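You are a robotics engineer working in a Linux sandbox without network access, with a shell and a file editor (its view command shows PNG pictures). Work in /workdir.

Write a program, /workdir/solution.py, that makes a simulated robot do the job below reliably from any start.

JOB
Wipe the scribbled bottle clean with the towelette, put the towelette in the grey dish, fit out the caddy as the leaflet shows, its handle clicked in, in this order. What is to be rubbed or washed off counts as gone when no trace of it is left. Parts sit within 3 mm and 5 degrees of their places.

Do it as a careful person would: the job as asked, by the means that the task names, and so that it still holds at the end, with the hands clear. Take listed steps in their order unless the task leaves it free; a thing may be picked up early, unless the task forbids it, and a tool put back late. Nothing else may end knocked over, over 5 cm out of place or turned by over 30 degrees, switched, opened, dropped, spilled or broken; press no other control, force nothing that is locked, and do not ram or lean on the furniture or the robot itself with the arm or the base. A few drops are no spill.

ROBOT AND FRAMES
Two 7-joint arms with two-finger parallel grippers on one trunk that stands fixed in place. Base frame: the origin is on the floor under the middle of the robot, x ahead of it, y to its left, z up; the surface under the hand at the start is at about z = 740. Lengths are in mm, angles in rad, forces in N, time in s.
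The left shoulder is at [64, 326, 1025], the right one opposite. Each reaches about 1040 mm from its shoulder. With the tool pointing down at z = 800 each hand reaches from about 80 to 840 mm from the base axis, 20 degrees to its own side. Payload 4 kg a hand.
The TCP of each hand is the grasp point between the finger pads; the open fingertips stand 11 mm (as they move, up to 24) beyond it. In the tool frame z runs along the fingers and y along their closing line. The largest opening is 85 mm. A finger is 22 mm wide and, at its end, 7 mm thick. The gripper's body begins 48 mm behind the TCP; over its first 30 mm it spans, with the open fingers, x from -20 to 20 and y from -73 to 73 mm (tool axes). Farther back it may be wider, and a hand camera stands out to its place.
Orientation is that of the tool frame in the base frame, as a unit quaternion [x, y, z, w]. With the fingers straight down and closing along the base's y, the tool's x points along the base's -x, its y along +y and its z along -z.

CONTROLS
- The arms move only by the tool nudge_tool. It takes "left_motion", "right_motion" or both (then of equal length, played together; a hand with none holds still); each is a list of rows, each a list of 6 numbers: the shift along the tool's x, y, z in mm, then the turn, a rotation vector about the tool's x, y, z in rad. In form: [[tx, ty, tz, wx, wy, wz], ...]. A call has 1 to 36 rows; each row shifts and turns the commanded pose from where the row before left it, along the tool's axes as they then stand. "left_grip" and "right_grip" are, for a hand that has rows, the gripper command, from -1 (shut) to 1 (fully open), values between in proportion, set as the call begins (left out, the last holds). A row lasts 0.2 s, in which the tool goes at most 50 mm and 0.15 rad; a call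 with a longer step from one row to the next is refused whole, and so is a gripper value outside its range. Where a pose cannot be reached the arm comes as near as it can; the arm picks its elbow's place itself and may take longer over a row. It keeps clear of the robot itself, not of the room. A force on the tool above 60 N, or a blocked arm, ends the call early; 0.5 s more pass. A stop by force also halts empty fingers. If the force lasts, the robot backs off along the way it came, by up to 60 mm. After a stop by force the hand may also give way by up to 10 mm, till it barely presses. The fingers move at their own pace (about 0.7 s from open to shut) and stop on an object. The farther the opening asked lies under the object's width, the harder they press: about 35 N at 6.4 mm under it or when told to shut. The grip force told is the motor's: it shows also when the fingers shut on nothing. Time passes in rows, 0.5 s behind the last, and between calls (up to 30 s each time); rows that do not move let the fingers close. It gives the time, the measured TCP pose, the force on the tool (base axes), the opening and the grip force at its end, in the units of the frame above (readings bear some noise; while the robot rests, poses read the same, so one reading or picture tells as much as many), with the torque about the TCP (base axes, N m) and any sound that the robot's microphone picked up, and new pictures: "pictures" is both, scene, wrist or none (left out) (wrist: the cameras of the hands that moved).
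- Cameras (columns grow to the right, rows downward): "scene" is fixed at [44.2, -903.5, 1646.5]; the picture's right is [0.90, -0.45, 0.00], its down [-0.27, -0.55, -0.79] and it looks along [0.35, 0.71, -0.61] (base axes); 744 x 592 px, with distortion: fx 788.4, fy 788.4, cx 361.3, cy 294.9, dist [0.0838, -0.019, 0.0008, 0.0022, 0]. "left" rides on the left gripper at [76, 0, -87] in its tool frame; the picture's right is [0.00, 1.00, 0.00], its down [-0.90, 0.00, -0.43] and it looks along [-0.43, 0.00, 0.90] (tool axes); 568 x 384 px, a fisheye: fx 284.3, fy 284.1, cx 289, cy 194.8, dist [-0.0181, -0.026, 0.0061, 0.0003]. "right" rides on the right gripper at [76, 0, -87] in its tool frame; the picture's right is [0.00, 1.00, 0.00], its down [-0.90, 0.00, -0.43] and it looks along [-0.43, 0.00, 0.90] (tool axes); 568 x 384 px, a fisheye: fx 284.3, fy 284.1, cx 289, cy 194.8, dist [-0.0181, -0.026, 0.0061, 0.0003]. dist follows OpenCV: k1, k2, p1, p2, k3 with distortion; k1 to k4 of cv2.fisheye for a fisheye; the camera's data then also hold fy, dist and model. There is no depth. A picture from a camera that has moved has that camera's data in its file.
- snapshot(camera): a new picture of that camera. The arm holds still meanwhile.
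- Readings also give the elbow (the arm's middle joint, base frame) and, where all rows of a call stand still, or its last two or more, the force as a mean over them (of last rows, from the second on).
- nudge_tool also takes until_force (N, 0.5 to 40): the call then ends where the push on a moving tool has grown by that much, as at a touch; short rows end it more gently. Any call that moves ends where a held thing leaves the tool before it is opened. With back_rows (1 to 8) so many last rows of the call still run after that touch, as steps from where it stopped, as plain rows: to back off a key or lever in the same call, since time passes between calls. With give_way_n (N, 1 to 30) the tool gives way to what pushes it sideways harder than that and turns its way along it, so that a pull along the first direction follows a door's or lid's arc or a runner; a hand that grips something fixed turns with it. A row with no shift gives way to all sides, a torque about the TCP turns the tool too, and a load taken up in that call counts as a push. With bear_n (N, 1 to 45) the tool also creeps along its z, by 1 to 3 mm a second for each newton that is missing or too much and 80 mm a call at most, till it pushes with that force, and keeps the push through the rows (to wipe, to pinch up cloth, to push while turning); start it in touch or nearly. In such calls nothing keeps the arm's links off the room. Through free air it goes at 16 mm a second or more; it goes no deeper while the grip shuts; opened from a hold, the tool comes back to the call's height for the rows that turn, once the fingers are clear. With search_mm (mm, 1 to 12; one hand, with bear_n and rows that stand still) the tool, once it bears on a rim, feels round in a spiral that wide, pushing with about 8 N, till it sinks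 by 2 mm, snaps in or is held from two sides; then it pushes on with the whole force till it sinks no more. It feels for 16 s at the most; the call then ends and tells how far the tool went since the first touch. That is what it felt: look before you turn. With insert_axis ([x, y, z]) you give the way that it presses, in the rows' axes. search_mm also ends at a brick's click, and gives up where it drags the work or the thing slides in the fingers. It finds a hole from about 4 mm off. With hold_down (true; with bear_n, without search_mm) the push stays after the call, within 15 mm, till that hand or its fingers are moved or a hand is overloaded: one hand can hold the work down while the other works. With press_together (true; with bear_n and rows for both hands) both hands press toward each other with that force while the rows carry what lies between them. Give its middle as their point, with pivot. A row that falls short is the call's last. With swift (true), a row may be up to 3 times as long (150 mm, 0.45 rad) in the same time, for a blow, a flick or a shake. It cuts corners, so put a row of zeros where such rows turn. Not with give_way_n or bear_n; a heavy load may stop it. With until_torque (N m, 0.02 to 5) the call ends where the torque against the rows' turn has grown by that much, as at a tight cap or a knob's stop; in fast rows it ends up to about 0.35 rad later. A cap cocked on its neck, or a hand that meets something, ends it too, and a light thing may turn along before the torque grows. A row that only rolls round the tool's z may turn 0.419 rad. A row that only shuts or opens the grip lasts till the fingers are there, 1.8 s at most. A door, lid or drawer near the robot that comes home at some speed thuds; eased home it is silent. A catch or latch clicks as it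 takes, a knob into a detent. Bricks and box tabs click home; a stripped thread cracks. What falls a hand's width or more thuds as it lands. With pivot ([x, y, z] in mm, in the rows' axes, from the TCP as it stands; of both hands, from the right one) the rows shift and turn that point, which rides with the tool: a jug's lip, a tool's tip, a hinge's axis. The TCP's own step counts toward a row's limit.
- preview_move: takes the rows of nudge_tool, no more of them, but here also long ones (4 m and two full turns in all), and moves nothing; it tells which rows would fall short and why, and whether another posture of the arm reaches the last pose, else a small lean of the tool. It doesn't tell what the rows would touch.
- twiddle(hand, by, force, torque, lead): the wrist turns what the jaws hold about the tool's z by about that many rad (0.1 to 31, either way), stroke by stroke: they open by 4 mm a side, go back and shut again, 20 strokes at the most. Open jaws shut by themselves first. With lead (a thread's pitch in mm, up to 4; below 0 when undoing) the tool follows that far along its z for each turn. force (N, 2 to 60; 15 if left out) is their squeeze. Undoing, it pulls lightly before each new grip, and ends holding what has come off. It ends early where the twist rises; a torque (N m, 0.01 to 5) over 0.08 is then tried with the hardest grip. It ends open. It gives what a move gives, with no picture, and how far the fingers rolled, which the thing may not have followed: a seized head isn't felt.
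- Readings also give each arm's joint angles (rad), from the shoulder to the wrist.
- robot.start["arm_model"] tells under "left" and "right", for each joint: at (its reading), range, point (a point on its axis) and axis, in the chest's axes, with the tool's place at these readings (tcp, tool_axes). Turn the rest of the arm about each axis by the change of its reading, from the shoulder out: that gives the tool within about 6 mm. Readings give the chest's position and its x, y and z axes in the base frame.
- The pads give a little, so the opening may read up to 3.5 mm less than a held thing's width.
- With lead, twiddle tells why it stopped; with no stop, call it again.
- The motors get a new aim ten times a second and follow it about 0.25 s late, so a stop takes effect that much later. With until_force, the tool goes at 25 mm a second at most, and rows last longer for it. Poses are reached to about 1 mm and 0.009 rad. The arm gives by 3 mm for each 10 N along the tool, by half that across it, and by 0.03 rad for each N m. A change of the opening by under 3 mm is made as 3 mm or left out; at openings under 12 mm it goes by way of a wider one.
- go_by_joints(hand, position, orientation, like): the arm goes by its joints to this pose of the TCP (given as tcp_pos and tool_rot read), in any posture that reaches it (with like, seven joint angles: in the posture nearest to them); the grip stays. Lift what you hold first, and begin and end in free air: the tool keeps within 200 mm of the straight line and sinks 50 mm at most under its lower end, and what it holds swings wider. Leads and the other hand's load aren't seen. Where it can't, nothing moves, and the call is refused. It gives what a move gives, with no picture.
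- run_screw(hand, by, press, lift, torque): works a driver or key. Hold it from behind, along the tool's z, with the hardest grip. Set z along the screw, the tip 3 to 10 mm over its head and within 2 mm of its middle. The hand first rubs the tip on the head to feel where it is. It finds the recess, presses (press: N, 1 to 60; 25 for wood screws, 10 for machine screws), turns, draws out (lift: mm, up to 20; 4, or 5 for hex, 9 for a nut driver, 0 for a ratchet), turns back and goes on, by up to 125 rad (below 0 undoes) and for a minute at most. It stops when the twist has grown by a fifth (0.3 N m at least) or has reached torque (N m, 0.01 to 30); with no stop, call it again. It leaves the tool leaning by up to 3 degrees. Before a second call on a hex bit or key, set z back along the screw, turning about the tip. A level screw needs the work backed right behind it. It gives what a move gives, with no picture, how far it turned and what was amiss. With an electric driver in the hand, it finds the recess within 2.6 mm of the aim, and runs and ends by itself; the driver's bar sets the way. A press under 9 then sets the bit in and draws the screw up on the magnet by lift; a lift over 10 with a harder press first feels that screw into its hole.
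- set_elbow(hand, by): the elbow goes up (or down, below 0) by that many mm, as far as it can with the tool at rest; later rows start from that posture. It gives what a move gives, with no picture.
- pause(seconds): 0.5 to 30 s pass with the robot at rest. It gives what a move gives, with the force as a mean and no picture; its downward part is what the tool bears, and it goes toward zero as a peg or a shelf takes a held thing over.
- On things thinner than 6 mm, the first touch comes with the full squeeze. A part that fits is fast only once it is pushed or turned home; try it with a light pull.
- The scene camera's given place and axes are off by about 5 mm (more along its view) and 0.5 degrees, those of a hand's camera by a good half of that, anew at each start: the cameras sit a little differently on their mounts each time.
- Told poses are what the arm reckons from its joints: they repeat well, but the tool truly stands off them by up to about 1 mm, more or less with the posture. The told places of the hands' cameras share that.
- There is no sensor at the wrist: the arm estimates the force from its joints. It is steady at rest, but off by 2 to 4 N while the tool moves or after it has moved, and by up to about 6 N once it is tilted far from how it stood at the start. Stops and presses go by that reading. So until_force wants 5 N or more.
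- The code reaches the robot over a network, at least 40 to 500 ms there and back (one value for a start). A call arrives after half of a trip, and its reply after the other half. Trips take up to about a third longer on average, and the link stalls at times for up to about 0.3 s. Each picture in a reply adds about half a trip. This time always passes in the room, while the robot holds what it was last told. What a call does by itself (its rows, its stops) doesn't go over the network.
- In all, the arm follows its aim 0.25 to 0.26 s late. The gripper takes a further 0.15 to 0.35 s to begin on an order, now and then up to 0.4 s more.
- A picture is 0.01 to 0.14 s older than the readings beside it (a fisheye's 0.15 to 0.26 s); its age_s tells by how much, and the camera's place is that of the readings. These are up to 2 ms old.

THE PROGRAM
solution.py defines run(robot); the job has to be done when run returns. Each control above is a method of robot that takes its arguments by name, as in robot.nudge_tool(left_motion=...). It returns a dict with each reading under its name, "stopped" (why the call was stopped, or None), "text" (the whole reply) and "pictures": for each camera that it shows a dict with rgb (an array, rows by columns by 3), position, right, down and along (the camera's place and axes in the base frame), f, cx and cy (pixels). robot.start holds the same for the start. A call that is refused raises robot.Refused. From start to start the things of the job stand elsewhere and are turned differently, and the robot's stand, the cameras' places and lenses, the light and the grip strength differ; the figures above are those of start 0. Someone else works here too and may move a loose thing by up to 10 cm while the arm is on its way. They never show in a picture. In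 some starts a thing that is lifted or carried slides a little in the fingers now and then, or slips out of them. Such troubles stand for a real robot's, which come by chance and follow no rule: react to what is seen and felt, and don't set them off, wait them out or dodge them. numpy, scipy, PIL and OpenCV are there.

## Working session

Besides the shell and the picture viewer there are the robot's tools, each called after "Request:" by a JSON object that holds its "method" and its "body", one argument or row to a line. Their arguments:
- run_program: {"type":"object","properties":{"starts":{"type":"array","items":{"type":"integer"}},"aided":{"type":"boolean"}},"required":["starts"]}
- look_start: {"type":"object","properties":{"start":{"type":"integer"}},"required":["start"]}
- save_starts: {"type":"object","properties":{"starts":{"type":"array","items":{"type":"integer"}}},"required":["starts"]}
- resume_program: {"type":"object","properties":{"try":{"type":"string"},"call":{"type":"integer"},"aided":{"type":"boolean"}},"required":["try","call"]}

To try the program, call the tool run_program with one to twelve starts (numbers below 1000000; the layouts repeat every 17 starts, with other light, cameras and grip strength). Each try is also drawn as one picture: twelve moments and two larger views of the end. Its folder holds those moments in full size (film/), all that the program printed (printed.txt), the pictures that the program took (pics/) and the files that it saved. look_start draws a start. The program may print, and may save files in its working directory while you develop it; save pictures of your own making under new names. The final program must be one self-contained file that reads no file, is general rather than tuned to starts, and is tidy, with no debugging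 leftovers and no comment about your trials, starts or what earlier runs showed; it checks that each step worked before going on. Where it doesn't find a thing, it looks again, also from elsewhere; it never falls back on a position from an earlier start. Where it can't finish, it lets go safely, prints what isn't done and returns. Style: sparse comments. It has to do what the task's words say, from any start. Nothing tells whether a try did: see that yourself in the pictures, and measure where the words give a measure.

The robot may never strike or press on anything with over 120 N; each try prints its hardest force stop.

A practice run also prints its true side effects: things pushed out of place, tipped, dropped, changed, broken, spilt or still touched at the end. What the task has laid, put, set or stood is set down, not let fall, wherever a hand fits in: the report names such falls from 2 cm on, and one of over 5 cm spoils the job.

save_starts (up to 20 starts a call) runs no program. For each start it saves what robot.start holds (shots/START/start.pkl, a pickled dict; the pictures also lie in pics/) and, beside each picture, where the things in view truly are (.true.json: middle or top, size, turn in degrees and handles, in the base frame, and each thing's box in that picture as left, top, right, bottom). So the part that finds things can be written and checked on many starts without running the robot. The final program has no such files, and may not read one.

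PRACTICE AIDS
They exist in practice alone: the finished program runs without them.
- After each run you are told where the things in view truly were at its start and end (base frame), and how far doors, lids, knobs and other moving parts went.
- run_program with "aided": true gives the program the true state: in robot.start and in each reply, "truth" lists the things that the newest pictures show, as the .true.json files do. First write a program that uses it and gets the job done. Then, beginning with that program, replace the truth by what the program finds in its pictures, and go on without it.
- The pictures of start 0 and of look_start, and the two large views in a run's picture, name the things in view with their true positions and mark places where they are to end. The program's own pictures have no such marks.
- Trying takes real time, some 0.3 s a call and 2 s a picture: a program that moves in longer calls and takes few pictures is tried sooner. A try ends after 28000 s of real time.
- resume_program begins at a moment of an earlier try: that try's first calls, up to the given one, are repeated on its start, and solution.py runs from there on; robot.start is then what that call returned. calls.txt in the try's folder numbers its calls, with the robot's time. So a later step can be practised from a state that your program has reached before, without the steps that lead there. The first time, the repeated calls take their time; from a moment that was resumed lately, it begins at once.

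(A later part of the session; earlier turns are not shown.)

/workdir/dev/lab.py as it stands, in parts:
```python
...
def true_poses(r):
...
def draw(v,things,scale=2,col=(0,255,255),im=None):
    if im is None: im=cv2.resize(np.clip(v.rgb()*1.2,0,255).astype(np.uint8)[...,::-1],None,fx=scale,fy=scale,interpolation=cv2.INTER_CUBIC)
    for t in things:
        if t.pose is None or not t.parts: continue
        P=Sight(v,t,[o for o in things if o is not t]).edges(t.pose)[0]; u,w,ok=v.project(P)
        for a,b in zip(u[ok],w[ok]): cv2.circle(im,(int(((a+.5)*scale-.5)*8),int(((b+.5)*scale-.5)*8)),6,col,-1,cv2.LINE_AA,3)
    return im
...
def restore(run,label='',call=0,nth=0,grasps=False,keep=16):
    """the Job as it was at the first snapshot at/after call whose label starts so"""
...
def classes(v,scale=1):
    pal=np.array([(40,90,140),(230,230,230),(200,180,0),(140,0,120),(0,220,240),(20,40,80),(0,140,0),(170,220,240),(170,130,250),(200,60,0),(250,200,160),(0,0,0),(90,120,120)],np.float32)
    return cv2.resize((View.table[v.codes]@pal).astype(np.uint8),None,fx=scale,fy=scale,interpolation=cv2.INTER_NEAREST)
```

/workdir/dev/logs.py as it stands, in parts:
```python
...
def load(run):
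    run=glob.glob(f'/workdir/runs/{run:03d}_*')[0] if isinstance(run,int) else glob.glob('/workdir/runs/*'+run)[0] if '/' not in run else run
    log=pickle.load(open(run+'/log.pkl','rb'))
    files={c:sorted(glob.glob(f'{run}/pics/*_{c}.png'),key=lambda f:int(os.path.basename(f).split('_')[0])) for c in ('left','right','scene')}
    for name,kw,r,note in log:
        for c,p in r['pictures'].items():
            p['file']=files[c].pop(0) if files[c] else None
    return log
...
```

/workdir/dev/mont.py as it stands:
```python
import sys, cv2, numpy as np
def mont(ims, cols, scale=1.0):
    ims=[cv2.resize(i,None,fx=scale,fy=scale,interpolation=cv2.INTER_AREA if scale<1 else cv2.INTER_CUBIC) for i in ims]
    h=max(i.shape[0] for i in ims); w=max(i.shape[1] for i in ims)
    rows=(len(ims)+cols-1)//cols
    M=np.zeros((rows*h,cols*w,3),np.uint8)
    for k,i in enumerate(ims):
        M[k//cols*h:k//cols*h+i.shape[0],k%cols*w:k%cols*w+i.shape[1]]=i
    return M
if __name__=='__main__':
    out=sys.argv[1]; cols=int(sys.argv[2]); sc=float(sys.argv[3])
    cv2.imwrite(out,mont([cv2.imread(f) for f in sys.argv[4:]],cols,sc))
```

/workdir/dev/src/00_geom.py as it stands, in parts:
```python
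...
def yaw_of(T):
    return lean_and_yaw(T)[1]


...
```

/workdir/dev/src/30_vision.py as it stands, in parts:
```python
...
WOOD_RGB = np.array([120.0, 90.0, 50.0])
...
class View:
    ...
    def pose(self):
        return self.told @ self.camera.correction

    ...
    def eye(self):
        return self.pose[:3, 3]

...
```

```bash
cd /workdir/dev; cat lab.py; ls ../runs/020_start132 ../runs/020_start132/pics | head -60; cat src/20_things.py
```

```text
"""offline helpers: from lab import *"""
import sys, os, glob, pickle, time, types, math
sys.path.insert(0,'/workdir/dev')
import numpy as np, cv2
from logs import load, rgb
from mont import mont
np.set_printoptions(suppress=True, precision=2, linewidth=200)
for _f in sorted(glob.glob('/workdir/dev/src/*.py')):
    exec(compile(open(_f).read(), _f, 'exec'), globals())
NAMES={'scribbled bottle':'conditioner bottle','hair oil bottle':'hair oil','bath foam bottle':'bath foam','hand cream tube':'hand cream','deodorant stick':'deodorant','talc shaker':'talc','carrying handle':'handle','toiletry caddy':'caddy','grey dish':'dish','divider stand':'stand'}
SURVEYS=sorted(os.path.basename(p) for p in glob.glob('/workdir/runs/011_*'))+['006_start6','007_start5','007_start7']
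def true_poses(r):
    out={}; k=0
    for t in r.get('truth',[]):
        if 'centre' not in t: continue
        n=NAMES.get(t['name'],t['name'])
        if n=='short divider': n=('second','first')[k]+' '+n; k+=1
        if n=='towelette': out[n]=shift(*t['centre']); continue
        if 'foot_top_z' not in t or t.get('tilt',0)>3 and n!='leaflet': continue
        out[n]=upright(*t['centre'][:2],t['foot_top_z'][0],math.radians(t['yaw']))
    return out
class Stub:
    def __init__(s,log):
        s.robot=types.SimpleNamespace(start=log[0][2]); s.reply=dict(log[0][2]); s.left,s.right=Hand(s,'left'),Hand(s,'right')
def views_of(run,pick=lambda note:note=='survey'):
    log=load(run); c=Stub(log); cams={}; out=[]; truth={}
    for i,(n,kw,r,note) in enumerate(log):
        c.reply.update(r); truth.update(true_poses(r))
        if not pick(note): continue
        for side,p in r['pictures'].items():
            if side=='scene': continue
            rgb(p); cams.setdefault(side,Camera(p))
            b=[h.balls() for h in (c.left,c.right)]
            v=View(cams[side],p,r[side+'_tcp_pos'],(np.vstack([b[0][0],b[1][0]]),np.r_[b[0][1],b[1][1]]),len(out))
            v.truth=dict(truth); v.side=side; v.note=note; v.call=i; out.append(v)
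    return out
def draw(v,things,scale=2,col=(0,255,255),im=None):
    if im is None: im=cv2.resize(np.clip(v.rgb()*1.2,0,255).astype(np.uint8)[...,::-1],None,fx=scale,fy=scale,interpolation=cv2.INTER_CUBIC)
    for t in things:
        if t.pose is None or not t.parts: continue
        P=Sight(v,t,[o for o in things if o is not t]).edges(t.pose)[0]; u,w,ok=v.project(P)
        for a,b in zip(u[ok],w[ok]): cv2.circle(im,(int(((a+.5)*scale-.5)*8),int(((b+.5)*scale-.5)*8)),6,col,-1,cv2.LINE_AA,3)
    return im
def err(t,T,pose=None):
    D=inverse(T)@(t.pose if pose is None else pose)
    return np.r_[(t.pose if pose is None else pose)[:2,3]-T[:2,3],math.degrees(wrap(yaw_of(D),2*math.pi if t.name in('hair oil','stand','leaflet') else math.pi))*(t.name not in('talc','towelette'))]
_G={}; _RUNS={}
def snaps(run):
    if run not in _RUNS: _RUNS[run]=(load(run),*pickle.load(open(glob.glob('/workdir/runs/*'+run)[0]+'/snaps.pkl','rb')))
    return _RUNS[run]
def restore(run,label='',call=0,nth=0,grasps=False,keep=16):
    """the Job as it was at the first snapshot at/after call whose label starts so"""
    log,sn,shots=snaps(run); n,lab,S=[s for s in sn if s[0]>=call and s[1].startswith(label)][nth]
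    for p in log[0][2]['pictures'].values():
        if p['file']: rgb(p)
    J=Job(types.SimpleNamespace(start=log[0][2])); by={t.name:t for t in (*J.things,J.bundle)}; by[None]=None
    for e in log[:n]: J.reply.update(e[2])
    for t in J.things:
        t.pose,t.since,pl,t.doubted,t.front_known=S['things'][t.name]; t.play=globals().get(pl,STANDING)
    for t in J.order:
        if grasps and t.name not in _G: _G[t.name]=grasps_of(t)
        t.grasps=_G[t.name] if grasps else [1]
    for h in J.hands:
        h.aim,l,h.grasp,hold,h.pinch,h.busy=S['hands'][h.side]; h.load=by[l]
        if hold: h.hold=Grasp.__new__(Grasp); h.hold.__dict__.update(hold)
    J.waiting=[by[k] for k in S['waiting']]; J.fitted=[by[k] for k in S['fitted']]; J.walls=S['walls']; J.table_sides=S['table']; J.places={by[k]:p for k,p in S['places'].items()}
    for k in S['views'][-keep:]:
        i,side,tcp,balls,gain=shots[k]; p=log[i][2]['pictures'][side]; rgb(p); J.count=k; J.cameras[side].gain=gain
        v=J.add_view(J.cameras[side],p,tcp,balls); v.call=i; v.side=side; v.truth=log[i][2].get('truth'); p.pop('rgb')
    for s,(c,g) in S['cams'].items(): J.cameras[s].correction=c
    for v in J.views:
        if J.table_sides is not None: v.over_table=J.inside_table(v.ground())>6
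    J.count=S['count']; J.snap=S; J.n=n; return J
def classes(v,scale=1):
    pal=np.array([(40,90,140),(230,230,230),(200,180,0),(140,0,120),(0,220,240),(20,40,80),(0,140,0),(170,220,240),(170,130,250),(200,60,0),(250,200,160),(0,0,0),(90,120,120)],np.float32)
    return cv2.resize((View.table[v.codes]@pal).astype(np.uint8),None,fx=scale,fy=scale,interpolation=cv2.INTER_NEAREST)
../runs/020_start132:
calls.txt
film
film.png
log.pkl
out.txt
pics
printed.txt
snaps.pkl
solution.py

../runs/020_start132/pics:
000_left.json
000_left.png
000_right.json
000_right.png
000_scene.json
000_scene.png
005_right.json
005_right.png
008_right.json
008_right.png
011_right.json
011_right.png
013_right.json
013_right.png
018_left.json
018_left.png
020_left.json
020_left.png
023_left.json
023_left.png
025_left.json
025_left.png
028_left.json
028_left.png
030_left.json
030_left.png
033_left.json
033_left.png
036_left.json
036_left.png
040_right.json
040_right.png
042_right.json
042_right.png
045_right.json
045_right.png
047_right.json
047_right.png
051_left.json
051_left.png
054_left.json
054_left.png
057_left.json
057_left.png
059_left.json
059_left.png
062_left.json
062_left.png


# ---------------------------------------------------------------- the things

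WOOD, PALE, TEAL, PURPLE, YELLOW, BROWN, GREEN, CREAM, PINK, BLUE, SKY, DARK, FLOOR, PRINT = range(14)
FLIP = turn(0, 0, math.pi)
CADDY_FLOOR, HANDLE_SEAT, LUG_TOP = 3.8, 52.0, 70.0

# How far a pose may be off: shifts along x, y, z and turns about them.
STANDING = np.array([20, 20, 0.2, 0.0012, 0.0012, 0.5])
IN_SLOT = np.array([3, 2, 0.3, 0.06, 0.003, 0.03])
IN_CADDY = np.array([5, 5, 2, 0.04, 0.04, 0.15])
IN_HAND = np.array([2, 0.4, 3, 0.012, 0.05, 0.035])
SWINGING = np.array([0.3, 0.2, 1.5, 0.002, 0.04, 0.003])
PROPPED = np.array([1.5, 3, 0.2, 0.06, 0.015, 0.02])
LOOSE = np.array([12, 12, 12, 0.25, 0.25, 0.25])


def loft(*sections, x=0.0, power=2.0):
    """Rings round the z axis from rows (z, half x, half y, corner x, corner y, colour of the band after it)."""
    angles = (np.arange(24) + 0.5) * math.pi / 12
    way = np.c_[np.cos(angles), np.sin(angles)]
    way = np.sign(way) * np.abs(way) ** (2 / power)
    rings = [np.c_[np.sign(way) * (hx - rx, hy - ry) + way * (rx, ry) * 1.005 + (x, 0), np.full(24, z)]
             for z, hx, hy, rx, ry, _ in sections]
    return np.array(rings), np.array([[s[-1]] * 24 for s in sections[:-1]])


def solid(*sections, roundness=(1, 1), **shape):
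    """A closed loft from rows (z, half x, half y, colour)."""
    (low, _, _, first), (high, _, _, last) = sections[0], sections[-1]
    rows = ((low, 0.01, 0.01, first), *sections, (high, 0.01, 0.01, last))
    return loft(*[(z, hx, hy, roundness[0] * hx, roundness[1] * hy, colour) for z, hx, hy, colour in rows], **shape)


def tray(hx, hy, corner, height, wall, floor, colour, draft=0.0):
    rows = ((0, draft), (height, 0), (height, wall), (floor, wall + draft))
    walls = [(z, hx - d, hy - d, corner - d / 2, corner - d / 2, colour) for z, d in rows]
    return loft((0, *[0.01] * 4, colour), *walls, (floor, *[0.01] * 4, colour))


def tray_boxes(hx, hy, height, wall, floor):
    sides = [block((-hx + 3, hx - 3), sorted((s * hy, s * (hy - wall))), (0, height)) for s in (1, -1)]
    ends = [block(sorted((s * hx, s * (hx - wall))), (-hy + 3, hy - 3), (0, height)) for s in (1, -1)]
    return [*sides, *ends, block((-hx + 3, hx - 3), (-hy + 3, hy - 3), (0, floor))]


def pipe(path):
    """A round bar in the xz plane from rows (x, z, direction, radius, colour)."""
    angles = np.arange(16)[:, None] * math.pi / 8
    rings = [(x, 0, z) + r * (np.cos(angles) * (math.sin(a), 0, -math.cos(a)) + np.sin(angles) * (0, 1, 0))
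             for x, z, a, r, _ in path]
    return np.array(rings), np.array([[row[-1]] * 16 for row in path[:-1]])


def column(hx, hy, z0, z1, radius=None):
    return block((-hx, hx), (-hy, hy), (z0, z1), min(hx, hy) if radius is None else radius)


class Thing:
    """A rigid thing: boxes for keeping clear of it, and a coloured surface for finding it."""

    def __init__(self, name, boxes, parts, samples=170):
        self.name, self.boxes = name, boxes
        self.pose = None
        self.since = 0
        self.play = STANDING
        self.doubted = False
        self.vouched = False
        self.front_known = False
        self.leeway = 0.0
        self.grasps = []
        self.rests = [np.eye(4)]
        self.round = self.soft = False
        self.crown = np.inf
        self.colour = WOOD
        self.parts = parts
        low, high = np.min([m - h for m, h, _ in boxes], 0), np.max([m + h for m, h, _ in boxes], 0)
        self.middle, self.half = (low + high) / 2, (high - low) / 2
        self.balls = np.vstack([self.filling(*box) for box in boxes])
        if parts:
            self.mesh(parts, samples)

    @staticmethod
    def filling(middle, half, _):
        radius = min(half.min(), 11.0)
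        axes = [np.linspace(radius - h, h - radius, 1 + math.ceil((h - radius) / 9)) for h in half]
        grid = np.stack(np.meshgrid(*axes), -1).reshape(-1, 3)
        return np.c_[grid + middle, np.full(len(grid), radius)]

    def mesh(self, parts, samples):
        quads, edges = [], []
        for rings, colours in parts:
            ahead = np.roll(rings, -1, 1)
            a, b, c, d = rings[:-1], ahead[:-1], ahead[1:], rings[1:]
            cross = np.cross(c - a, d - b) / 2
            face = np.dstack([unit(cross), colours])
            quads.append(np.dstack([a, b, c, d, face, np.linalg.norm(cross, axis=-1)]).reshape(-1, 17))
            edges.append(np.dstack([a, d, face, np.roll(face, 1, 1)]).reshape(-1, 14))
            edges.append(np.dstack([c[:-1], d[:-1], face[1:], face[:-1]]).reshape(-1, 14))
        quads, edges = np.vstack(quads), np.vstack(edges)
        areas = np.cumsum(quads[:, 16])
        quads = quads[np.searchsorted(areas, (np.arange(samples) + 0.5) * areas[-1] / samples)]
        u, v = (np.arange(samples)[:, None] * (0.7549, 0.5698) % 1).T[..., None]
        a, b, c, d = quads[:, :12].reshape(-1, 4, 3).transpose(1, 0, 2)
        self.points = (a + u * (b - a)) * (1 - v) + (d + u * (c - d)) * v
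        self.normals, self.colours = quads[:, 12:15], quads[:, 15].astype(int)
        self.colour = np.bincount(self.colours).argmax()
        self.patch = areas[-1] / samples
        lengths = np.linalg.norm(edges[:, 3:6] - edges[:, :3], axis=1)
        bent = (np.abs(edges[:, 6:10] - edges[:, 10:]).max(1) > 0.01) & (lengths > 0.3)
        counts = np.ceil(lengths / 6).astype(int) * bent
        shares = np.concatenate([(np.arange(n) + 0.5) / n for n in counts if n])[:, None]
        edges = np.repeat(edges, counts, 0)
        run = edges[:, 3:6] - edges[:, :3]
        self.edge_points = edges[:, :3] + shares * run
        self.edge_runs = run / np.repeat(counts, counts)[:, None]
        self.edge_faces = edges[:, 6:].reshape(-1, 2, 4)

    def distance(self, points):
        return np.min([box_distance(points, box) for box in self.boxes], 0)

    @property
    def centre(self):
        return carry(self.pose, self.middle)

    @property
    def pivot(self):
        """A level frame under the thing's middle."""
        low = carry(self.pose, self.edge_points)[:, 2].min()
        return upright(*self.centre[:2], low, yaw_of(self.pose))

    @property
    def freedom(self):
        """The play for refining the pose; an outline does not tell how a round bottle is turned."""
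        return self.play * (1, 1, 1, 1, 1, 0.002 if self.round and tilt_of(self.pose) < 0.3 else 1)

    def moved(self, pose, since, play):
        self.pose, self.since, self.play = pose, since, play
        self.doubted = self.vouched = False


def bottle(name, boxes, parts, round_=False):
    thing = Thing(name, boxes, parts)
    thing.round, thing.crown = round_, 2 * thing.half[2] - 0.1
    hy = thing.half[1]
    thing.rests += [shift(0, 0, hy) @ turn(s * math.pi / 2, 0, 0) for s in (1, -1)]
    return thing


def make_bottles():
    conditioner = bottle('conditioner bottle', [column(27, 16, 0, 106, 11), column(14, 14, 106, 132)], [
        solid((0, 26, 15, PURPLE), (2, 27, 16, PURPLE), (95, 27, 16, PURPLE), (101, 25.8, 15.7, PURPLE),
              (105.5, 22.2, 15, PURPLE), (108, 16, 14, PURPLE), power=3.4),
        solid((108, 13.7, 13.7, DARK), (130, 13.7, 13.7, DARK), (132, 12.6, 12.6, DARK))])
    rings, colours = solid((0, 17.6, 17.6, GREEN), (2, 19, 19, GREEN), (39, 19, 19, GREEN), (73, 19, 19, GREEN),
                           (98, 19, 19, GREEN), (103, 17, 17, GREEN), (106, 11.5, 11.5, CREAM),
                           (128, 11.5, 11.5, CREAM))
    colours[3, 14:21] = CREAM
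    oil = bottle('hair oil', [column(19, 19, 0, 104), column(11.5, 11.5, 104, 128)], [(rings, colours)], True)
    foam = bottle('bath foam', [column(28, 16, 0, 100, 11), column(25, 15, 100, 126, 11)], [
        solid((0, 27, 15, YELLOW), (2, 28, 16, YELLOW), (90, 28, 16, YELLOW), (100.5, 24.8, 13.8, BROWN),
              (124, 22.7, 13.7, BROWN), (126, 21.7, 13, BROWN), power=3)])
    tube = bottle('hand cream', [column(16.5, 16.5, 0, 20), column(21, 16, 20, 65), column(23.5, 10, 65, 95),
                                 column(25, 5, 95, 120)], [
        solid((0, 16.3, 16.3, PALE), (17, 16.3, 16.3, PINK), (45, 18, 14.5, PINK), (80, 21.5, 8.8, PINK),
              (120, 24.3, 1.2, PINK))])
    tube.soft = True
    deodorant = bottle('deodorant', [column(25, 15, 0, 112, 13)], [
        solid((0, 23.5, 13.5, BLUE), (3, 25, 15, BLUE), (90, 25, 15, BLUE), (104, 23.5, 14.4, BLUE),
              (112, 21.5, 13, BLUE), power=2.4)])
    talc = bottle('talc', [column(22, 22, 0, 114)], [
        solid((0, 20.5, 20.5, PALE), (3, 22, 22, PALE), (90, 22, 22, PALE), (96, 20, 20, SKY),
              (112, 20, 20, SKY), (114, 18.6, 18.6, SKY))], True)
    return conditioner, oil, foam, tube, deodorant, talc


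def make_divider(name, half):
    thin = (0.002, 0.1)
    thing = Thing(name, [column(half, 1.5, 0, 56, 0), column(19, 1.5, 56, 76, 0)],
                  [solid((0, half, 1.5, PALE), (56, half, 1.5, PALE), roundness=thin),
                   solid((56, 20, 1.5, PALE), (76, 17, 1.5, PALE), roundness=thin)])
    thing.rests = [shift(0, 0, 1.5) @ turn(math.pi / 2, 0, 0)]
    return thing


def make_handle():
    up, arch = math.pi / 2, np.linspace(0, math.pi / 2, 7)
    side = [*[(124.5, z, up, r, TEAL) for z, r in ((0, 0.1), (0, 3), (18, 3.7), (18, 6.4), (29, 6.4), (30, 6))],
            *[(84.5 + 40 * math.cos(a), 90 + 40 * math.sin(a), up + a, 6, TEAL) for a in arch],
            (50, 130, 2 * up, 6, PALE), (50, 130, 2 * up, 7.5, PALE), (46, 130, 2 * up, 8.8, PALE)]
    back = [(-x, z, 4 * up - a, r, before[-1]) for (x, z, a, r, _), before in zip(side, side[:1] + side)][::-1]
    boxes = [block((-52, 52), (-8.9, 8.9), (121, 139)), block((-102, 102), (-6.5, 6.5), (123, 136.5))]
    for s in (1, -1):
        boxes += [block(sorted((s * a, s * b)), (-r, r), z, r) for a, b, r, z in (
            (118, 131, 6.5, (18, 106)), (120.8, 128.2, 3.7, (0, 18)), (112, 126, 6.5, (106, 120)),
            (101, 117, 6.5, (117, 131)))]
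    thing = Thing('handle', boxes, [pipe(side + back)], 220)
    thing.rests = [shift(0, 0, 5.5) @ turn(math.pi / 2 - 0.026, 0, 0)]
    return thing


def make_caddy():
    lugs = [solid((38, 7.1, 7.1, TEAL), (70, 7.1, 7.1, TEAL), x=x) for x in (-124.5, 124.5)]
    boxes = [block((x - 7, x + 7), (-7, 7), (38, 70), 7) for x in (-124.5, 124.5)]
    return Thing('caddy', tray_boxes(117.5, 73, 70, 3.3, 3.8) + boxes,
                 [tray(117.2, 73.1, 11, 70, 3.3, 3.8, TEAL, 0.8), *lugs], 260)


def make_dish():
    return Thing('dish', tray_boxes(95, 72.5, 22, 4, 3), [tray(94.4, 72.2, 14, 22, 3, 3, PALE, 2.3)])


def make_stand():
    return Thing('stand', [column(136, 75, 0, 24, 8)], [])


def make_kit(places):
    """The parts that wait in the stand, as one thing."""
    parts = [(carry(place, rings), colours) for thing, place in places.items() for rings, colours in thing.parts]
    parts = [(np.maximum(rings, (-np.inf, -np.inf, 24)), colours) for rings, colours in parts]
    return Thing('stand', [column(131, 68, 24, 145, 0)], parts, 500)


def make_towelette():
    return Thing('towelette', [column(63, 63, 0, 6, 0)],
                 [solid((0, 62, 62, PALE), (4, 62, 62, PALE), roundness=(0.1, 0.1))])


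def make_bundle():
    """The towelette as it hangs from the fingers."""
    return Thing('bundle', [column(62, 45, 0, 30, 20), column(55, 25, 30, 60, 10)], [])


def make_leaflet():
    rings, colours = solid((0, 210, 0.5, PRINT), (307, 210, 0.5, PRINT), roundness=(0.002, 0.1))
    sheet = carry(shift(0, -96, 0) @ turn(-0.53, 0, 0), rings)
    steps = [block((-210, 210), (-96 + 15.5 * i, 96), (26.5 * i, 26.5 * (i + 1))) for i in range(10)]
    return Thing('leaflet', steps, [(sheet, colours)], 500)
```

```bash
cd /workdir/dev; cat > t/s132.py <<'E'
import sys; sys.path.insert(0,"/workdir/dev")
from lab import *
J=restore('020_start132','locate')
log=load('020_start132'); T={}
for e in log[:20]: T.update(true_poses(e[2]))
for t in J.things:
    print(t.name, None if t.pose is None else (t.pose[:3,3].round(), round(math.degrees(yaw_of(t.pose)))), T.get(t.name,np.eye(4))[:3,3], round(math.degrees(yaw_of(T.get(t.name,np.eye(4))))))
ims=[draw(v,J.things,1) for v in J.views]
print(len(ims))
while len(ims)%3: ims.append(ims[0]*0)
cv2.imwrite('/tmp/a.png',np.vstack([np.hstack(ims[i:i+3]) for i in range(0,len(ims),3)]))
E
python3 t/s132.py
```

```text
leaflet (array([745., 105., 740.]), -59) [880. 104. 740.] -96
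caddy (array([625., 184., 740.]), 85) [625. 185. 740.] -95
dish (array([476., 202., 740.]), 84) [463. 440. 740.] -90
stand (array([469., 332., 740.]), -68) [669. 492. 740.] -78
towelette (array([655., 379., 740.]), -9) [453. 169. 745.] 0
handle (array([525., 354., 746.]), -68) [728. 505. 746.] -78
long divider (array([488., 339., 745.]), -68) [689. 496. 745.] -78
first short divider (array([451., 324., 745.]), -68) [650. 488. 745.] -78
second short divider (array([414., 309., 745.]), -68) [611. 479. 745.] -78
conditioner bottle (array([ 659., -123.,  740.]), 118) [ 658. -122.  740.] -61
hair oil (array([ 605., -251.,  740.]), -139) [ 604. -251.  740.] -140
bath foam (array([572., -73., 740.]), -61) [572. -73. 740.] -60
hand cream (array([ 497., -284.,  740.]), 154) [ 497. -284.  740.] -27
deodorant (array([459., -95., 740.]), 40) [459. -94. 740.] 41
talc (array([876., -96., 740.]), 176) [680. -20. 740.] 158
8
```

View /tmp/a.png

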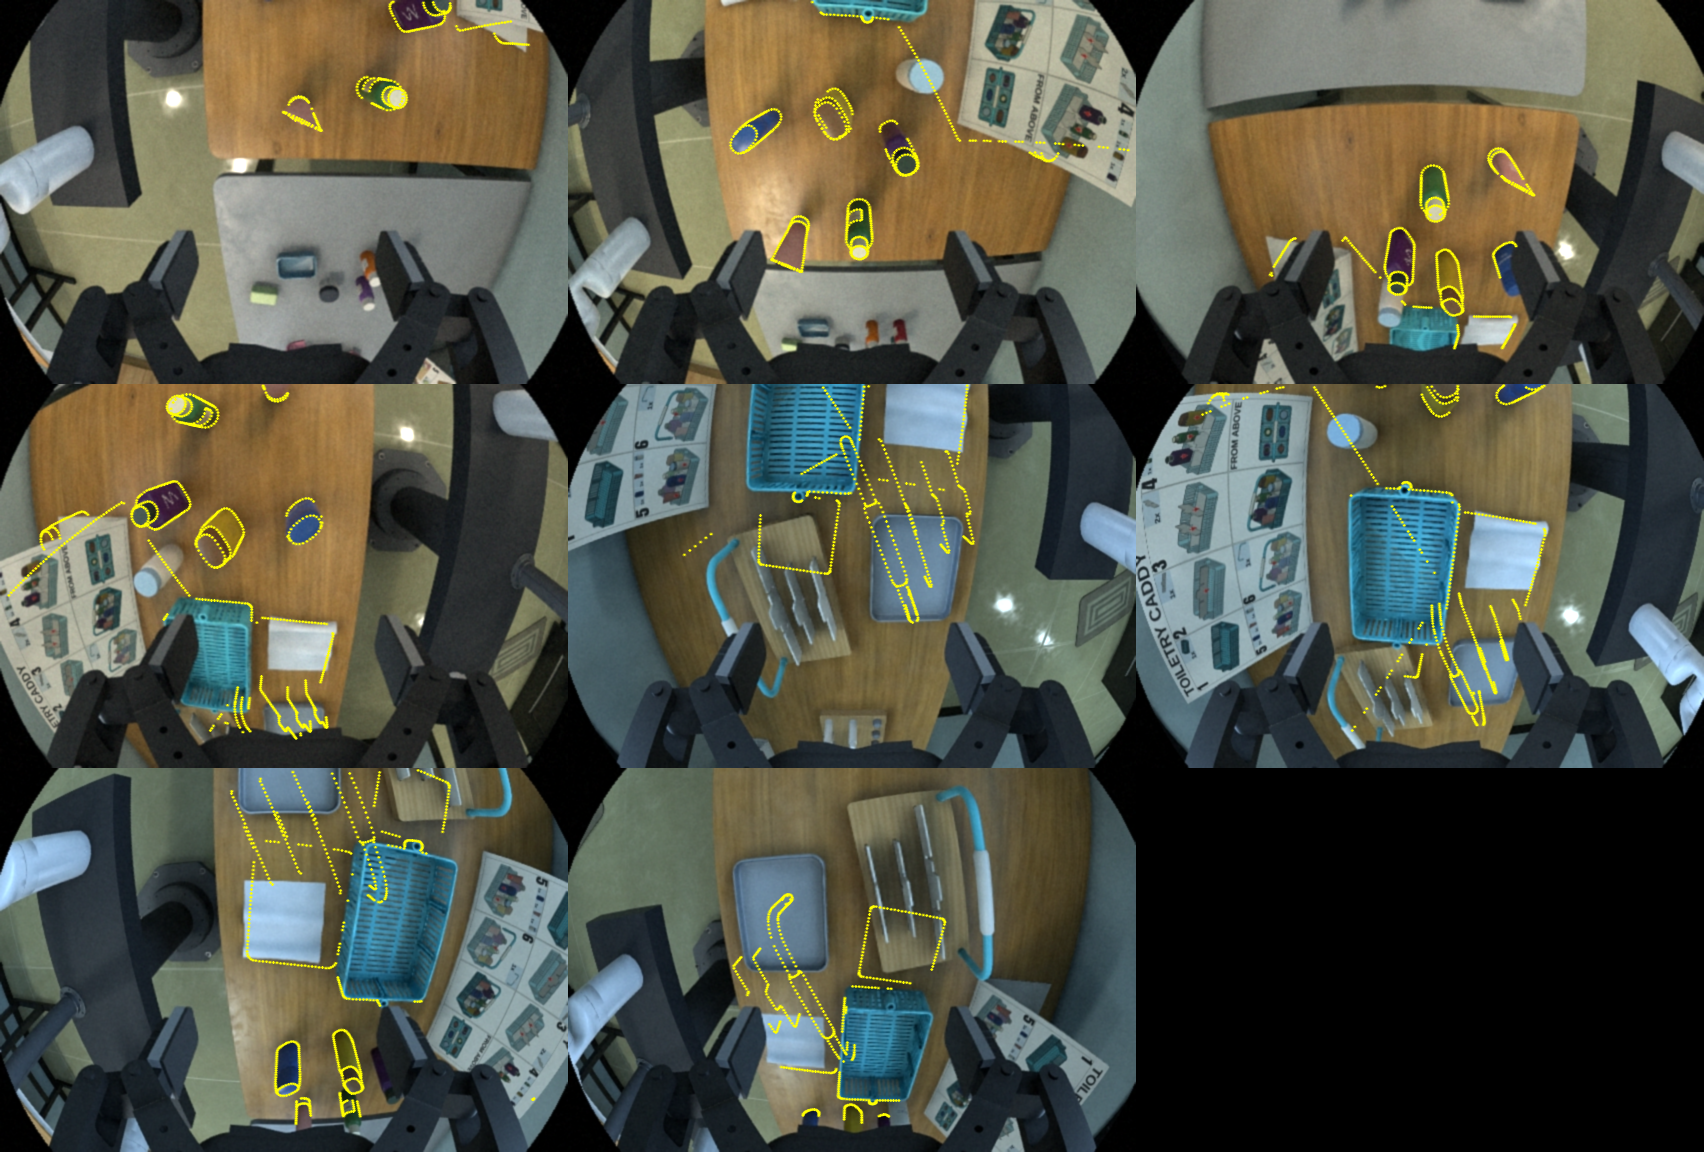

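```bash
cd /workdir/dev; cat src/30_vision.py; cut -c1-150 src/25_palette.py; cat >> t/s132.py <<'E'
ims=[classes(v) for v in J.views]
while len(ims)%3: ims.append(ims[0]*0)
cv2.imwrite('/tmp/a.png',np.vstack([np.hstack(ims[i:i+3]) for i in range(0,len(ims),3)]))
print([ (v.side, v.gain) for v in J.views])
E
python3 t/s132.py | tail -3
```

```text
# ---------------------------------------------------------------- pictures

MOUNT = frame((76, 0, -87.4), (0, 1, 0), unit((-0.431, 0, 0.902)))
WOOD_RGB = np.array([120.0, 90.0, 50.0])


def colour_features(rgb):
    r, g, b = np.moveaxis(np.log(rgb + 6.0), -1, 0)
    return np.stack([(r + g + b) / 3, r - g, g - b], -1)


def colour_table():
    """The chance of each colour class, for 48 levels a channel on a square-root scale."""
    levels = ((np.arange(48) + 0.5) / 48) ** 2 * 300
    features = colour_features(np.stack(np.meshgrid(levels, levels, levels, indexing='ij'), -1).reshape(-1, 3))
    table = np.zeros((len(features), FLOOR + 1))
    for colour, weight, *numbers in PALETTE:
        root = np.zeros((3, 3))
        root[np.triu_indices(3)] = numbers[3:]
        squares = (((features - numbers[:3]) @ root) ** 2).sum(1)
        table[:, colour] += weight * np.prod(np.diag(root)) * (1 + squares / 12) ** -7.5
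    return (table / (table.sum(1, keepdims=True) + 0.01)).astype(np.float32)


def likeness(sheen=0.0):
    """How far each class (columns) may stand for a thing's colour (rows). Glossy rims mirror the caddy's teal."""
    alike = np.eye(PRINT + 1, FLOOR + 1, dtype=np.float32)
    alike[PRINT] = 0.6
    alike[PRINT, [WOOD, BROWN, PALE, CREAM, SKY, FLOOR]] = 0, 0.3, 1, 1, 1, 1
    alike[PALE, [CREAM, SKY, FLOOR]] = 0.9, 0.9, 0.7
    alike[CREAM, [PALE, FLOOR]] = 0.85
    alike[SKY, PALE] = 0.7
    alike[BROWN, WOOD] = 0.35
    alike[DARK, [PURPLE, FLOOR]] = 0.5
    alike[PURPLE, DARK] = 0.6
    alike[PURPLE, BLUE] = alike[YELLOW, GREEN] = alike[PINK, PALE] = alike[PINK, PURPLE] = sheen
    return alike


def box_hits(origin, rays, boxes, grow=0.0, rounded=0.0):
    """How far each ray goes before it enters one of the boxes."""
    nearest = np.full(len(rays), np.inf)
    slopes = 1 / np.where(np.abs(rays) < 1e-9, 1e-9, rays)
    for middle, half, radius in boxes:
        size = np.maximum(half + grow - rounded * radius * np.array([1, 1, 0]), 0.3)
        centre, spread = (middle - origin) * slopes, size * np.abs(slopes)
        enter, leave = (centre - spread).max(1), (centre + spread).min(1)
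        nearest = np.where((enter < leave) & (enter > 0), np.minimum(nearest, enter), nearest)
    return nearest


class Camera:
    """A hand's fisheye, with the correction of its mount as far as it is known."""

    def __init__(self, picture):
        self.focal, self.centre = np.array([picture['f'], picture['fy']]), np.array([picture['cx'], picture['cy']])
        self.dist = picture['dist']
        self.size = np.array(picture['rgb'].shape[1::-1])
        self.correction = np.eye(4)
        self.gain = np.ones(3)
        offsets = (np.dstack(np.meshgrid(*[np.arange(1.5, n, 4) for n in self.size])) - self.centre) / self.focal
        angles = np.linspace(0, 1.4, 100)
        angle = np.interp(np.linalg.norm(offsets, axis=-1), self.bent(angles), angles)[..., None]
        self.rays = np.dstack([unit(offsets) * np.sin(angle), np.cos(angle)])
        self.lit = angle[..., 0] < 1.04

    def bent(self, angle):
        a, (k1, k2, k3, k4) = angle * angle, self.dist
        return angle * (1 + a * (k1 + a * (k2 + a * (k3 + a * k4))))

    def project(self, points):
        """Pixel columns and rows of points in the camera's axes, and whether the picture holds them."""
        x, y, z = np.moveaxis(points, -1, 0)
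        radius = np.sqrt(x * x + y * y) + 1e-6
        angle = np.arctan2(radius, z)
        scale = self.bent(angle) / radius
        u, v = x * scale * self.focal[0] + self.centre[0], y * scale * self.focal[1] + self.centre[1]
        inside = (angle < 1.04) & (u > 1) & (u < self.size[0] - 2) & (v > 1) & (v < self.size[1] - 2)
        return np.where(inside, u, 0), np.where(inside, v, 0), inside


class View:
    """A picture of a hand's camera, with its colours evened out on the table's wood."""
    table = match = rim = None

    def __init__(self, camera, picture, tcp, balls, number):
        self.camera, self.number = camera, number
        self.told = frame(tcp, picture['right'], picture['along'])
        self.told = shift(tcp) @ turn(rotvec(self.told)) @ shift(MOUNT[:3, :3].T @ MOUNT[:3, 3])
        self.robot = self.ball_depth(*balls)
        self.raw = picture['rgb']
        small = cv2.resize(self.raw, None, fx=0.25, fy=0.25, interpolation=cv2.INTER_AREA)[camera.lit] + 1.0
        red, green = small[:, 0] / small[:, 1], small[:, 1] / small[:, 2]
        wood = small[(red > 1.17) & (red < 1.75) & (green > 1.35) & (green < 2.9) & (small[:, 1] > 22)]
        if len(wood) > 300:
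            camera.gain = WOOD_RGB / np.median(wood, 0)
        self.gain = camera.gain
        if View.table is None:
            View.table = colour_table()
            View.match, View.rim = View.table @ likeness().T, View.table @ likeness(0.66).T
        levels = np.minimum(np.sqrt(self.rgb() / 300) * 48, 47).astype(np.int32)
        self.codes = (levels[..., 0] * 48 + levels[..., 1]) * 48 + levels[..., 2]
        self.depths = {}
        self.over_table = np.ones_like(camera.lit)

    def rgb(self):
        return cv2.GaussianBlur(self.raw * self.gain.astype(np.float32), (0, 0), 0.7)

    @property
    def pose(self):
        return self.told @ self.camera.correction

    @property
    def eye(self):
        return self.pose[:3, 3]

    def project(self, points):
        return self.camera.project(carry(inverse(self.pose), points))

    def code(self, u, v):
        return self.codes[(v + 0.5).astype(int), (u + 0.5).astype(int)]

    def ground(self):
        """Where the ray of every fourth pixel meets the table's plane."""
        rays = self.camera.rays @ self.pose[:3, :3].T
        return self.eye + rays * (self.eye[2] - TABLE) / np.maximum(-rays[..., 2:], 1e-3)

    def ball_depth(self, middles, radii):
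        middles = carry(inverse(self.pose), middles)
        ahead = (middles[:, 2] > 0) & (np.linalg.norm(middles, axis=1) > radii + 8)
        middles, radii = middles[ahead].astype(np.float32), radii[ahead].astype(np.float32) + 1.5
        along = self.camera.rays.astype(np.float32) @ middles.T
        inside = along ** 2 - (middles ** 2).sum(1) + radii ** 2
        depth = np.where((inside > 0) & (along > 0), along - radii, np.inf).min(-1, initial=np.inf)
        behind_fingers = np.arange(len(depth))[:, None] > 0.72 * len(depth)
        return np.where(behind_fingers, ndimage.minimum_filter(depth, 7), depth)

    def depth(self, thing):
        """The distance to a thing's boxes, for every fourth pixel."""
        key = np.round(inverse(thing.pose) @ self.pose * (200, 200, 200, 0.5)).tobytes()
        if self.depths.get(thing, (None,))[0] != key:
            T = inverse(thing.pose) @ self.pose
            rays = self.camera.rays.reshape(-1, 3) @ T[:3, :3].T
            depth = np.full(len(rays), np.inf, np.float32)
            along = rays @ (thing.middle - T[:3, 3])
            near = ((thing.middle - T[:3, 3]) ** 2).sum() - along ** 2 < (np.linalg.norm(thing.half) + 5) ** 2
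            depth[near] = box_hits(T[:3, 3], rays[near], thing.boxes, 1.5)
            self.depths[thing] = key, depth.reshape(self.camera.lit.shape)
        return self.depths[thing][1]


def coarse(grid, u, v):
    return grid[(v / 4).astype(int), (u / 4).astype(int)]


# Colour classes as mixtures: class, weight, mean features, root of the inverse covariance.
PALETTE = [
    (WOOD, 3.78, 4.495, 0.277, 0.548, 6.91, 0.50, 1.29, 38.34, -26.35, 20.04),
    (WOOD, 0.97, 4.689, 0.217, 0.401, 5.02, 2.57, 2.50, 31.81, -16.39, 17.60),
    (WOOD, 0.25, 4.286, 0.221, 0.448, 4.49, 1.22, 1.93, 23.55, -23.88, 18.72),
    (PALE, 0.49, 5.193, -0.004, 0.084, 7.79, 1.68, 0.65, 37.15, -31.79, 27.67),
    (PALE, 0.64, 4.883, -0.054, 0.035, 5.79, -2.16, -0.03, 39.59, -19.31, 29.57),
    (PALE, 1.37, 4.584, 0.049, 0.166, 3.95, 1.35, 1.60, 25.59, -24.48, 27.16),
    (PALE, 0.60, 4.547, -0.151, 0.068, 3.90, -2.22, 1.53, 22.55, -7.55, 30.02),
    (TEAL, 0.60, 4.391, -0.506, 0.032, 4.62, -1.56, 0.23, 5.66, -5.74, 21.28),
    (TEAL, 1.40, 4.602, -0.664, -0.017, 4.19, -1.83, 0.30, 10.58, -6.14, 27.66),
    (PURPLE, 0.24, 3.840, 0.231, -0.243, 2.76, 0.24, -0.40, 6.97, 6.30, 7.02),
    (PURPLE, 0.76, 3.785, 0.498, -0.391, 4.78, 2.82, 1.63, 13.09, 12.04, 7.37),
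    (YELLOW, 0.96, 4.097, 0.196, 1.212, 4.87, 1.92, 2.35, 32.54, -9.22, 10.23),
    (YELLOW, 0.04, 3.831, 0.101, 0.465, 3.40, -4.41, -1.45, 17.34, -20.46, 7.52),
    (BROWN, 0.12, 3.869, 0.311, 0.534, 5.47, 2.46, 0.40, 26.43, -8.52, 11.83),
    (BROWN, 0.48, 4.348, 0.250, 0.341, 4.10, 5.53, 2.14, 31.74, -29.27, 23.28),
    (GREEN, 0.65, 3.818, -0.444, 0.614, 4.52, 2.09, 3.41, 13.98, -6.34, 18.72),
    (GREEN, 0.35, 4.013, -0.260, 0.576, 4.94, 1.07, 3.90, 8.31, -2.81, 14.19),
    (CREAM, 0.30, 4.952, 0.028, 0.210, 3.84, 0.75, 3.11, 28.46, -15.11, 29.36),
    (PINK, 0.86, 4.478, 0.349, 0.183, 5.23, 1.30, 2.88, 31.59, -7.56, 26.06),
    (PINK, 0.14, 4.421, 0.274, 0.169, 4.98, 0.01, 0.71, 25.84, -11.17, 22.40),
    (BLUE, 0.75, 4.042, -0.334, -0.379, 4.21, 0.76, 0.66, 10.45, -8.05, 22.51),
    (BLUE, 0.25, 4.237, -0.095, -0.234, 3.38, 0.71, -1.47, 11.47, -13.15, 17.40),
    (SKY, 0.40, 5.008, -0.159, -0.035, 5.26, -0.30, 0.40, 31.09, -18.09, 32.81),
    (DARK, 0.39, 3.551, -0.029, 0.051, 3.21, -0.36, 0.35, 24.40, -9.90, 21.09),
    (DARK, 0.31, 4.024, -0.144, 0.172, 3.05, -1.54, 2.17, 18.66, -5.35, 23.42),
    (FLOOR, 0.30, 4.641, 0.018, 0.302, 5.49, -1.11, -0.31, 40.80, -23.47, 27.45),
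]
talc (array([876., -96., 740.]), 176) [680. -20. 740.] 158
8
[('right', array([1.2 , 1.14, 1.06])), ('right', array([1.2 , 1.14, 1.02])), ('right', array([1.12, 1.06, 0.96])), ('right', array([1.13, 1.07, 0.98])), ('left', array([1., 1., 1.])), ('left', array([1., 1., 1.])), ('left', array([1., 1., 1.])), ('left', array([1., 1., 1.]))]
```

View /tmp/a.png

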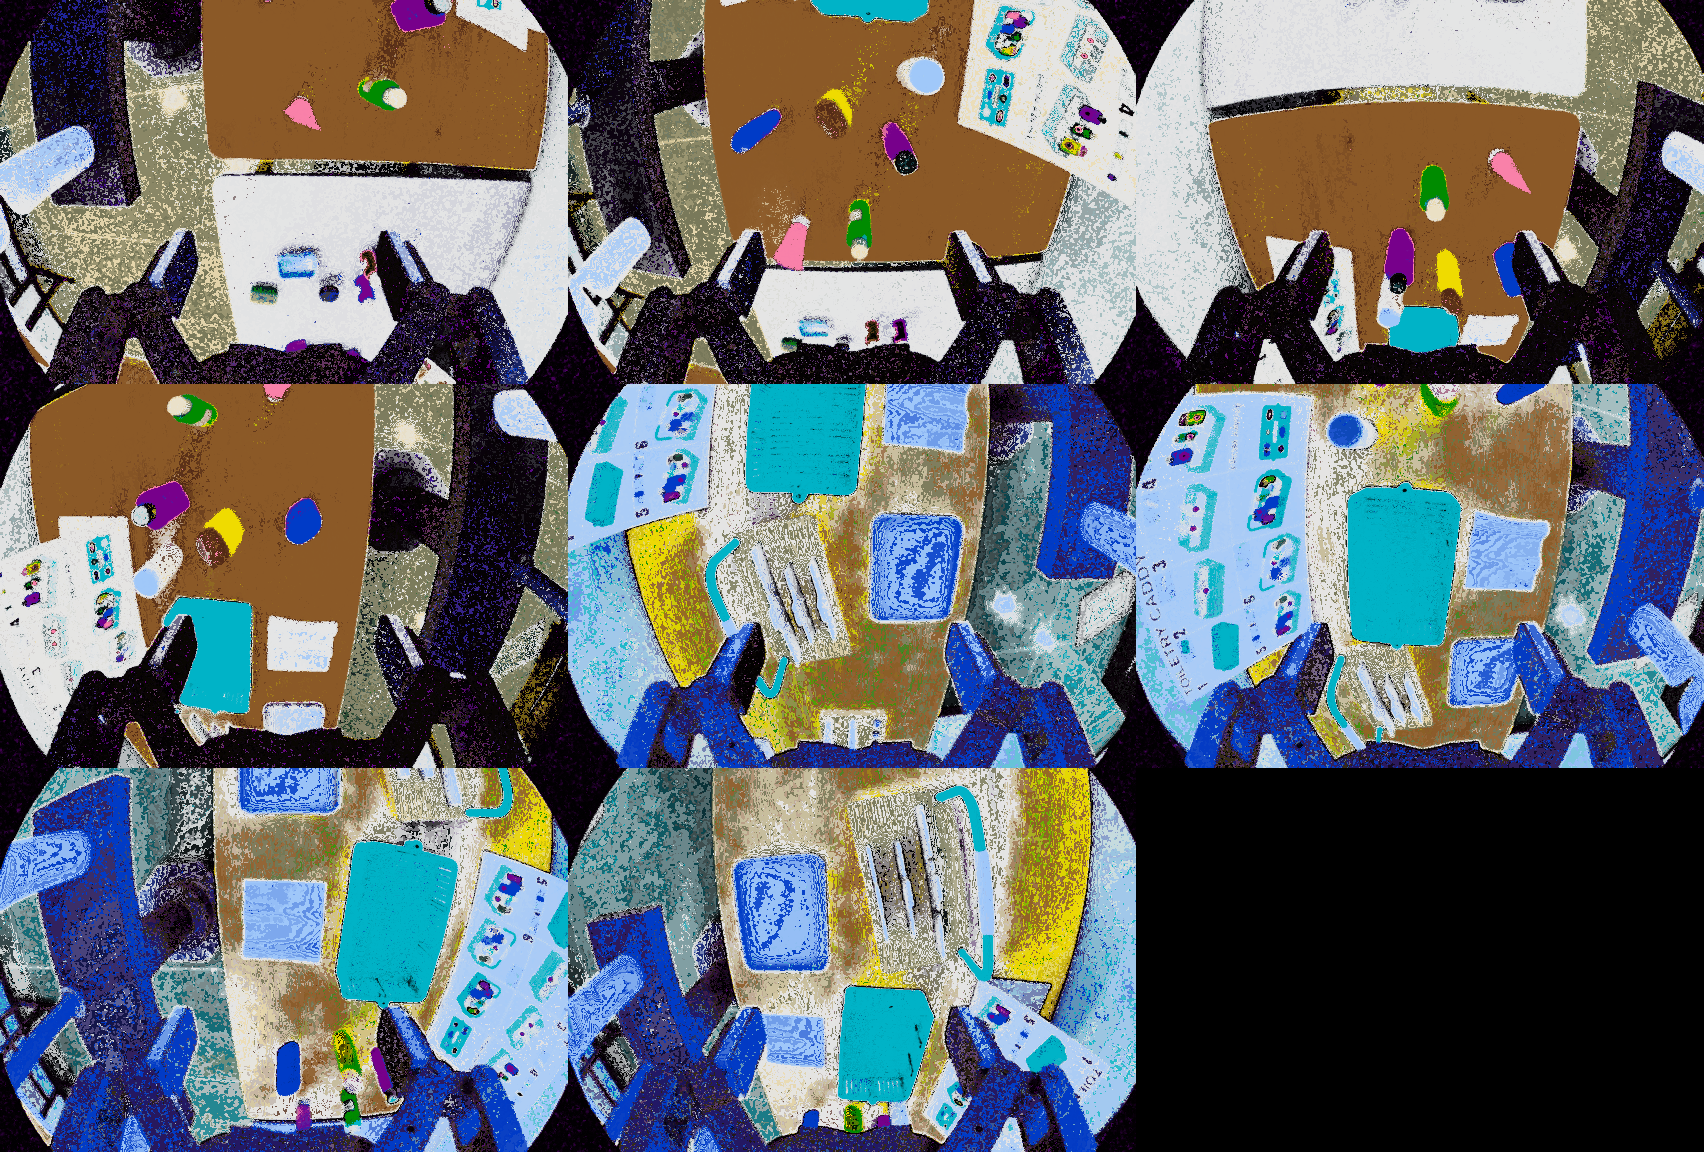

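```bash
cd /workdir; ls shots | tr '\n' ' '; cat > dev/t/casts.py <<'E'
import sys; sys.path.insert(0,"/workdir/dev")
from lab import *
import json
files={}
for p in glob.glob('/workdir/runs/*/pics/000_left.png'): files[int(p.split('start')[1].split('/')[0])]=os.path.dirname(p)
for p in glob.glob('/workdir/shots/*/pics/*left.png'): files[int(p.split('shots/')[1].split('/')[0])]=os.path.dirname(p)
rows=[]
for s,d in sorted(files.items()):
    for side in ('left','right'):
        im=cv2.imread(glob.glob(d+'/*'+side+'.png')[0] if 'shots' in d else d+'/000_'+side+'.png')[...,::-1]
        small=cv2.resize(im,None,fx=.25,fy=.25,interpolation=cv2.INTER_AREA).reshape(-1,3)+1.0
        small=small[small[:,1]>25]
        w=small[:,0]/small[:,2]
        g=WOOD_RGB/np.median(small[w>np.percentile(w,80)],0); g0=g
        for k in range(3):
            b=small*g; red,green=b[:,0]/b[:,1],b[:,1]/b[:,2]
            m=(red>1.15)&(red<1.65)&(green>1.3)&(green<2.7)
            g=WOOD_RGB/np.median(small[m],0)
        rows.append((s,side=='left',*(WOOD_RGB/g),*np.log(g0/g),m.mean()))
R=np.array(rows); rg=R[:,2]/R[:,3]; gb=R[:,3]/R[:,4]
print(len(R))
for n,x in (('rg',rg),('gb',gb),('G',R[:,3]),('share',R[:,8]),('dr',R[:,5]-R[:,6]),('db',R[:,7]-R[:,6])):
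    o=np.argsort(x); print(n,[(int(R[i,0]),'RL'[int(R[i,1])],round(x[i],2)) for i in (*o[:4],o[len(o)//2],*o[-4:])])
E
python3 dev/t/casts.py
```

```text
0 1 10 11 12 13 14 15 16 2 3 4 5 6 7 8 9 130
rg [(132, 'L', np.float64(1.13)), (26, 'L', np.float64(1.16)), (7, 'L', np.float64(1.17)), (128, 'L', np.float64(1.17)), (124, 'L', np.float64(1.28)), (113, 'R', np.float64(1.35)), (10, 'R', np.float64(1.36)), (133, 'R', np.float64(1.37)), (111, 'R', np.float64(1.37))]
gb [(134, 'L', np.float64(1.46)), (17, 'L', np.float64(1.5)), (29, 'R', np.float64(1.53)), (103, 'L', np.float64(1.53)), (2, 'R', np.float64(1.64)), (117, 'R', np.float64(1.76)), (125, 'R', np.float64(1.8)), (11, 'R', np.float64(1.8)), (126, 'R', np.float64(1.8))]
G [(121, 'L', np.float64(72.0)), (123, 'R', np.float64(73.0)), (13, 'R', np.float64(74.0)), (134, 'R', np.float64(75.0)), (7, 'L', np.float64(90.0)), (10, 'R', np.float64(115.0)), (108, 'L', np.float64(119.0)), (112, 'R', np.float64(126.0)), (103, 'R', np.float64(134.0))]
share [(21, 'R', np.float64(0.27)), (106, 'R', np.float64(0.27)), (8, 'L', np.float64(0.29)), (19, 'L', np.float64(0.29)), (108, 'R', np.float64(0.41)), (133, 'L', np.float64(0.51)), (102, 'L', np.float64(0.51)), (126, 'L', np.float64(0.52)), (7, 'L', np.float64(0.58))]
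dr [(103, 'L', np.float64(-0.05)), (28, 'L', np.float64(-0.05)), (101, 'L', np.float64(-0.04)), (109, 'L', np.float64(-0.04)), (10, 'R', np.float64(-0.02)), (1, 'R', np.float64(-0.0)), (130, 'R', np.float64(-0.0)), (123, 'R', np.float64(0.0)), (19, 'L', np.float64(0.0))]
db [(21, 'R', np.float64(0.01)), (8, 'L', np.float64(0.01)), (106, 'R', np.float64(0.02)), (27, 'R', np.float64(0.03)), (10, 'L', np.float64(0.06)), (118, 'L', np.float64(0.09)), (11, 'L', np.float64(0.09)), (28, 'L', np.float64(0.11)), (102, 'L', np.float64(0.11))]
```

Request:
{"method": "save_starts", "body": {
  "starts": [500,501,502,503,504,505,506,507,508,509,510,511,512,513,514,515,516,517,518,519]
}}

```text
shots/500: start.pkl, pics/000_scene.true.json, pics/000_right.true.json, pics/000_left.true.json
shots/501: start.pkl, pics/000_scene.true.json, pics/000_right.true.json, pics/000_left.true.json
shots/502: start.pkl, pics/000_scene.true.json, pics/000_right.true.json, pics/000_left.true.json
shots/503: start.pkl, pics/000_scene.true.json, pics/000_right.true.json, pics/000_left.true.json
shots/504: start.pkl, pics/000_scene.true.json, pics/000_right.true.json, pics/000_left.true.json
shots/505: start.pkl, pics/000_scene.true.json, pics/000_right.true.json, pics/000_left.true.json
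shots/506: start.pkl, pics/000_scene.true.json, pics/000_right.true.json, pics/000_left.true.json
shots/507: start.pkl, pics/000_scene.true.json, pics/000_right.true.json, pics/000_left.true.json
shots/508: start.pkl, pics/000_scene.true.json, pics/000_right.true.json, pics/000_left.true.json
shots/509: start.pkl, pics/000_scene.true.json, pics/000_right.true.json, pics/000_left.true.json
shots/510: start.pkl, pics/000_scene.true.json, pics/000_right.true.json, pics/000_left.true.json
shots/511: start.pkl, pics/000_scene.true.json, pics/000_right.true.json, pics/000_left.true.json
shots/512: start.pkl, pics/000_scene.true.json, pics/000_right.true.json, pics/000_left.true.json
shots/513: start.pkl, pics/000_scene.true.json, pics/000_right.true.json, pics/000_left.true.json
shots/514: start.pkl, pics/000_scene.true.json, pics/000_right.true.json, pics/000_left.true.json
shots/515: start.pkl, pics/000_scene.true.json, pics/000_right.true.json, pics/000_left.true.json
shots/516: start.pkl, pics/000_scene.true.json, pics/000_right.true.json, pics/000_left.true.json
shots/517: start.pkl, pics/000_scene.true.json, pics/000_right.true.json, pics/000_left.true.json
shots/518: start.pkl, pics/000_scene.true.json, pics/000_right.true.json, pics/000_left.true.json
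shots/519: start.pkl, pics/000_scene.true.json, pics/000_right.true.json, pics/000_left.true.json
```

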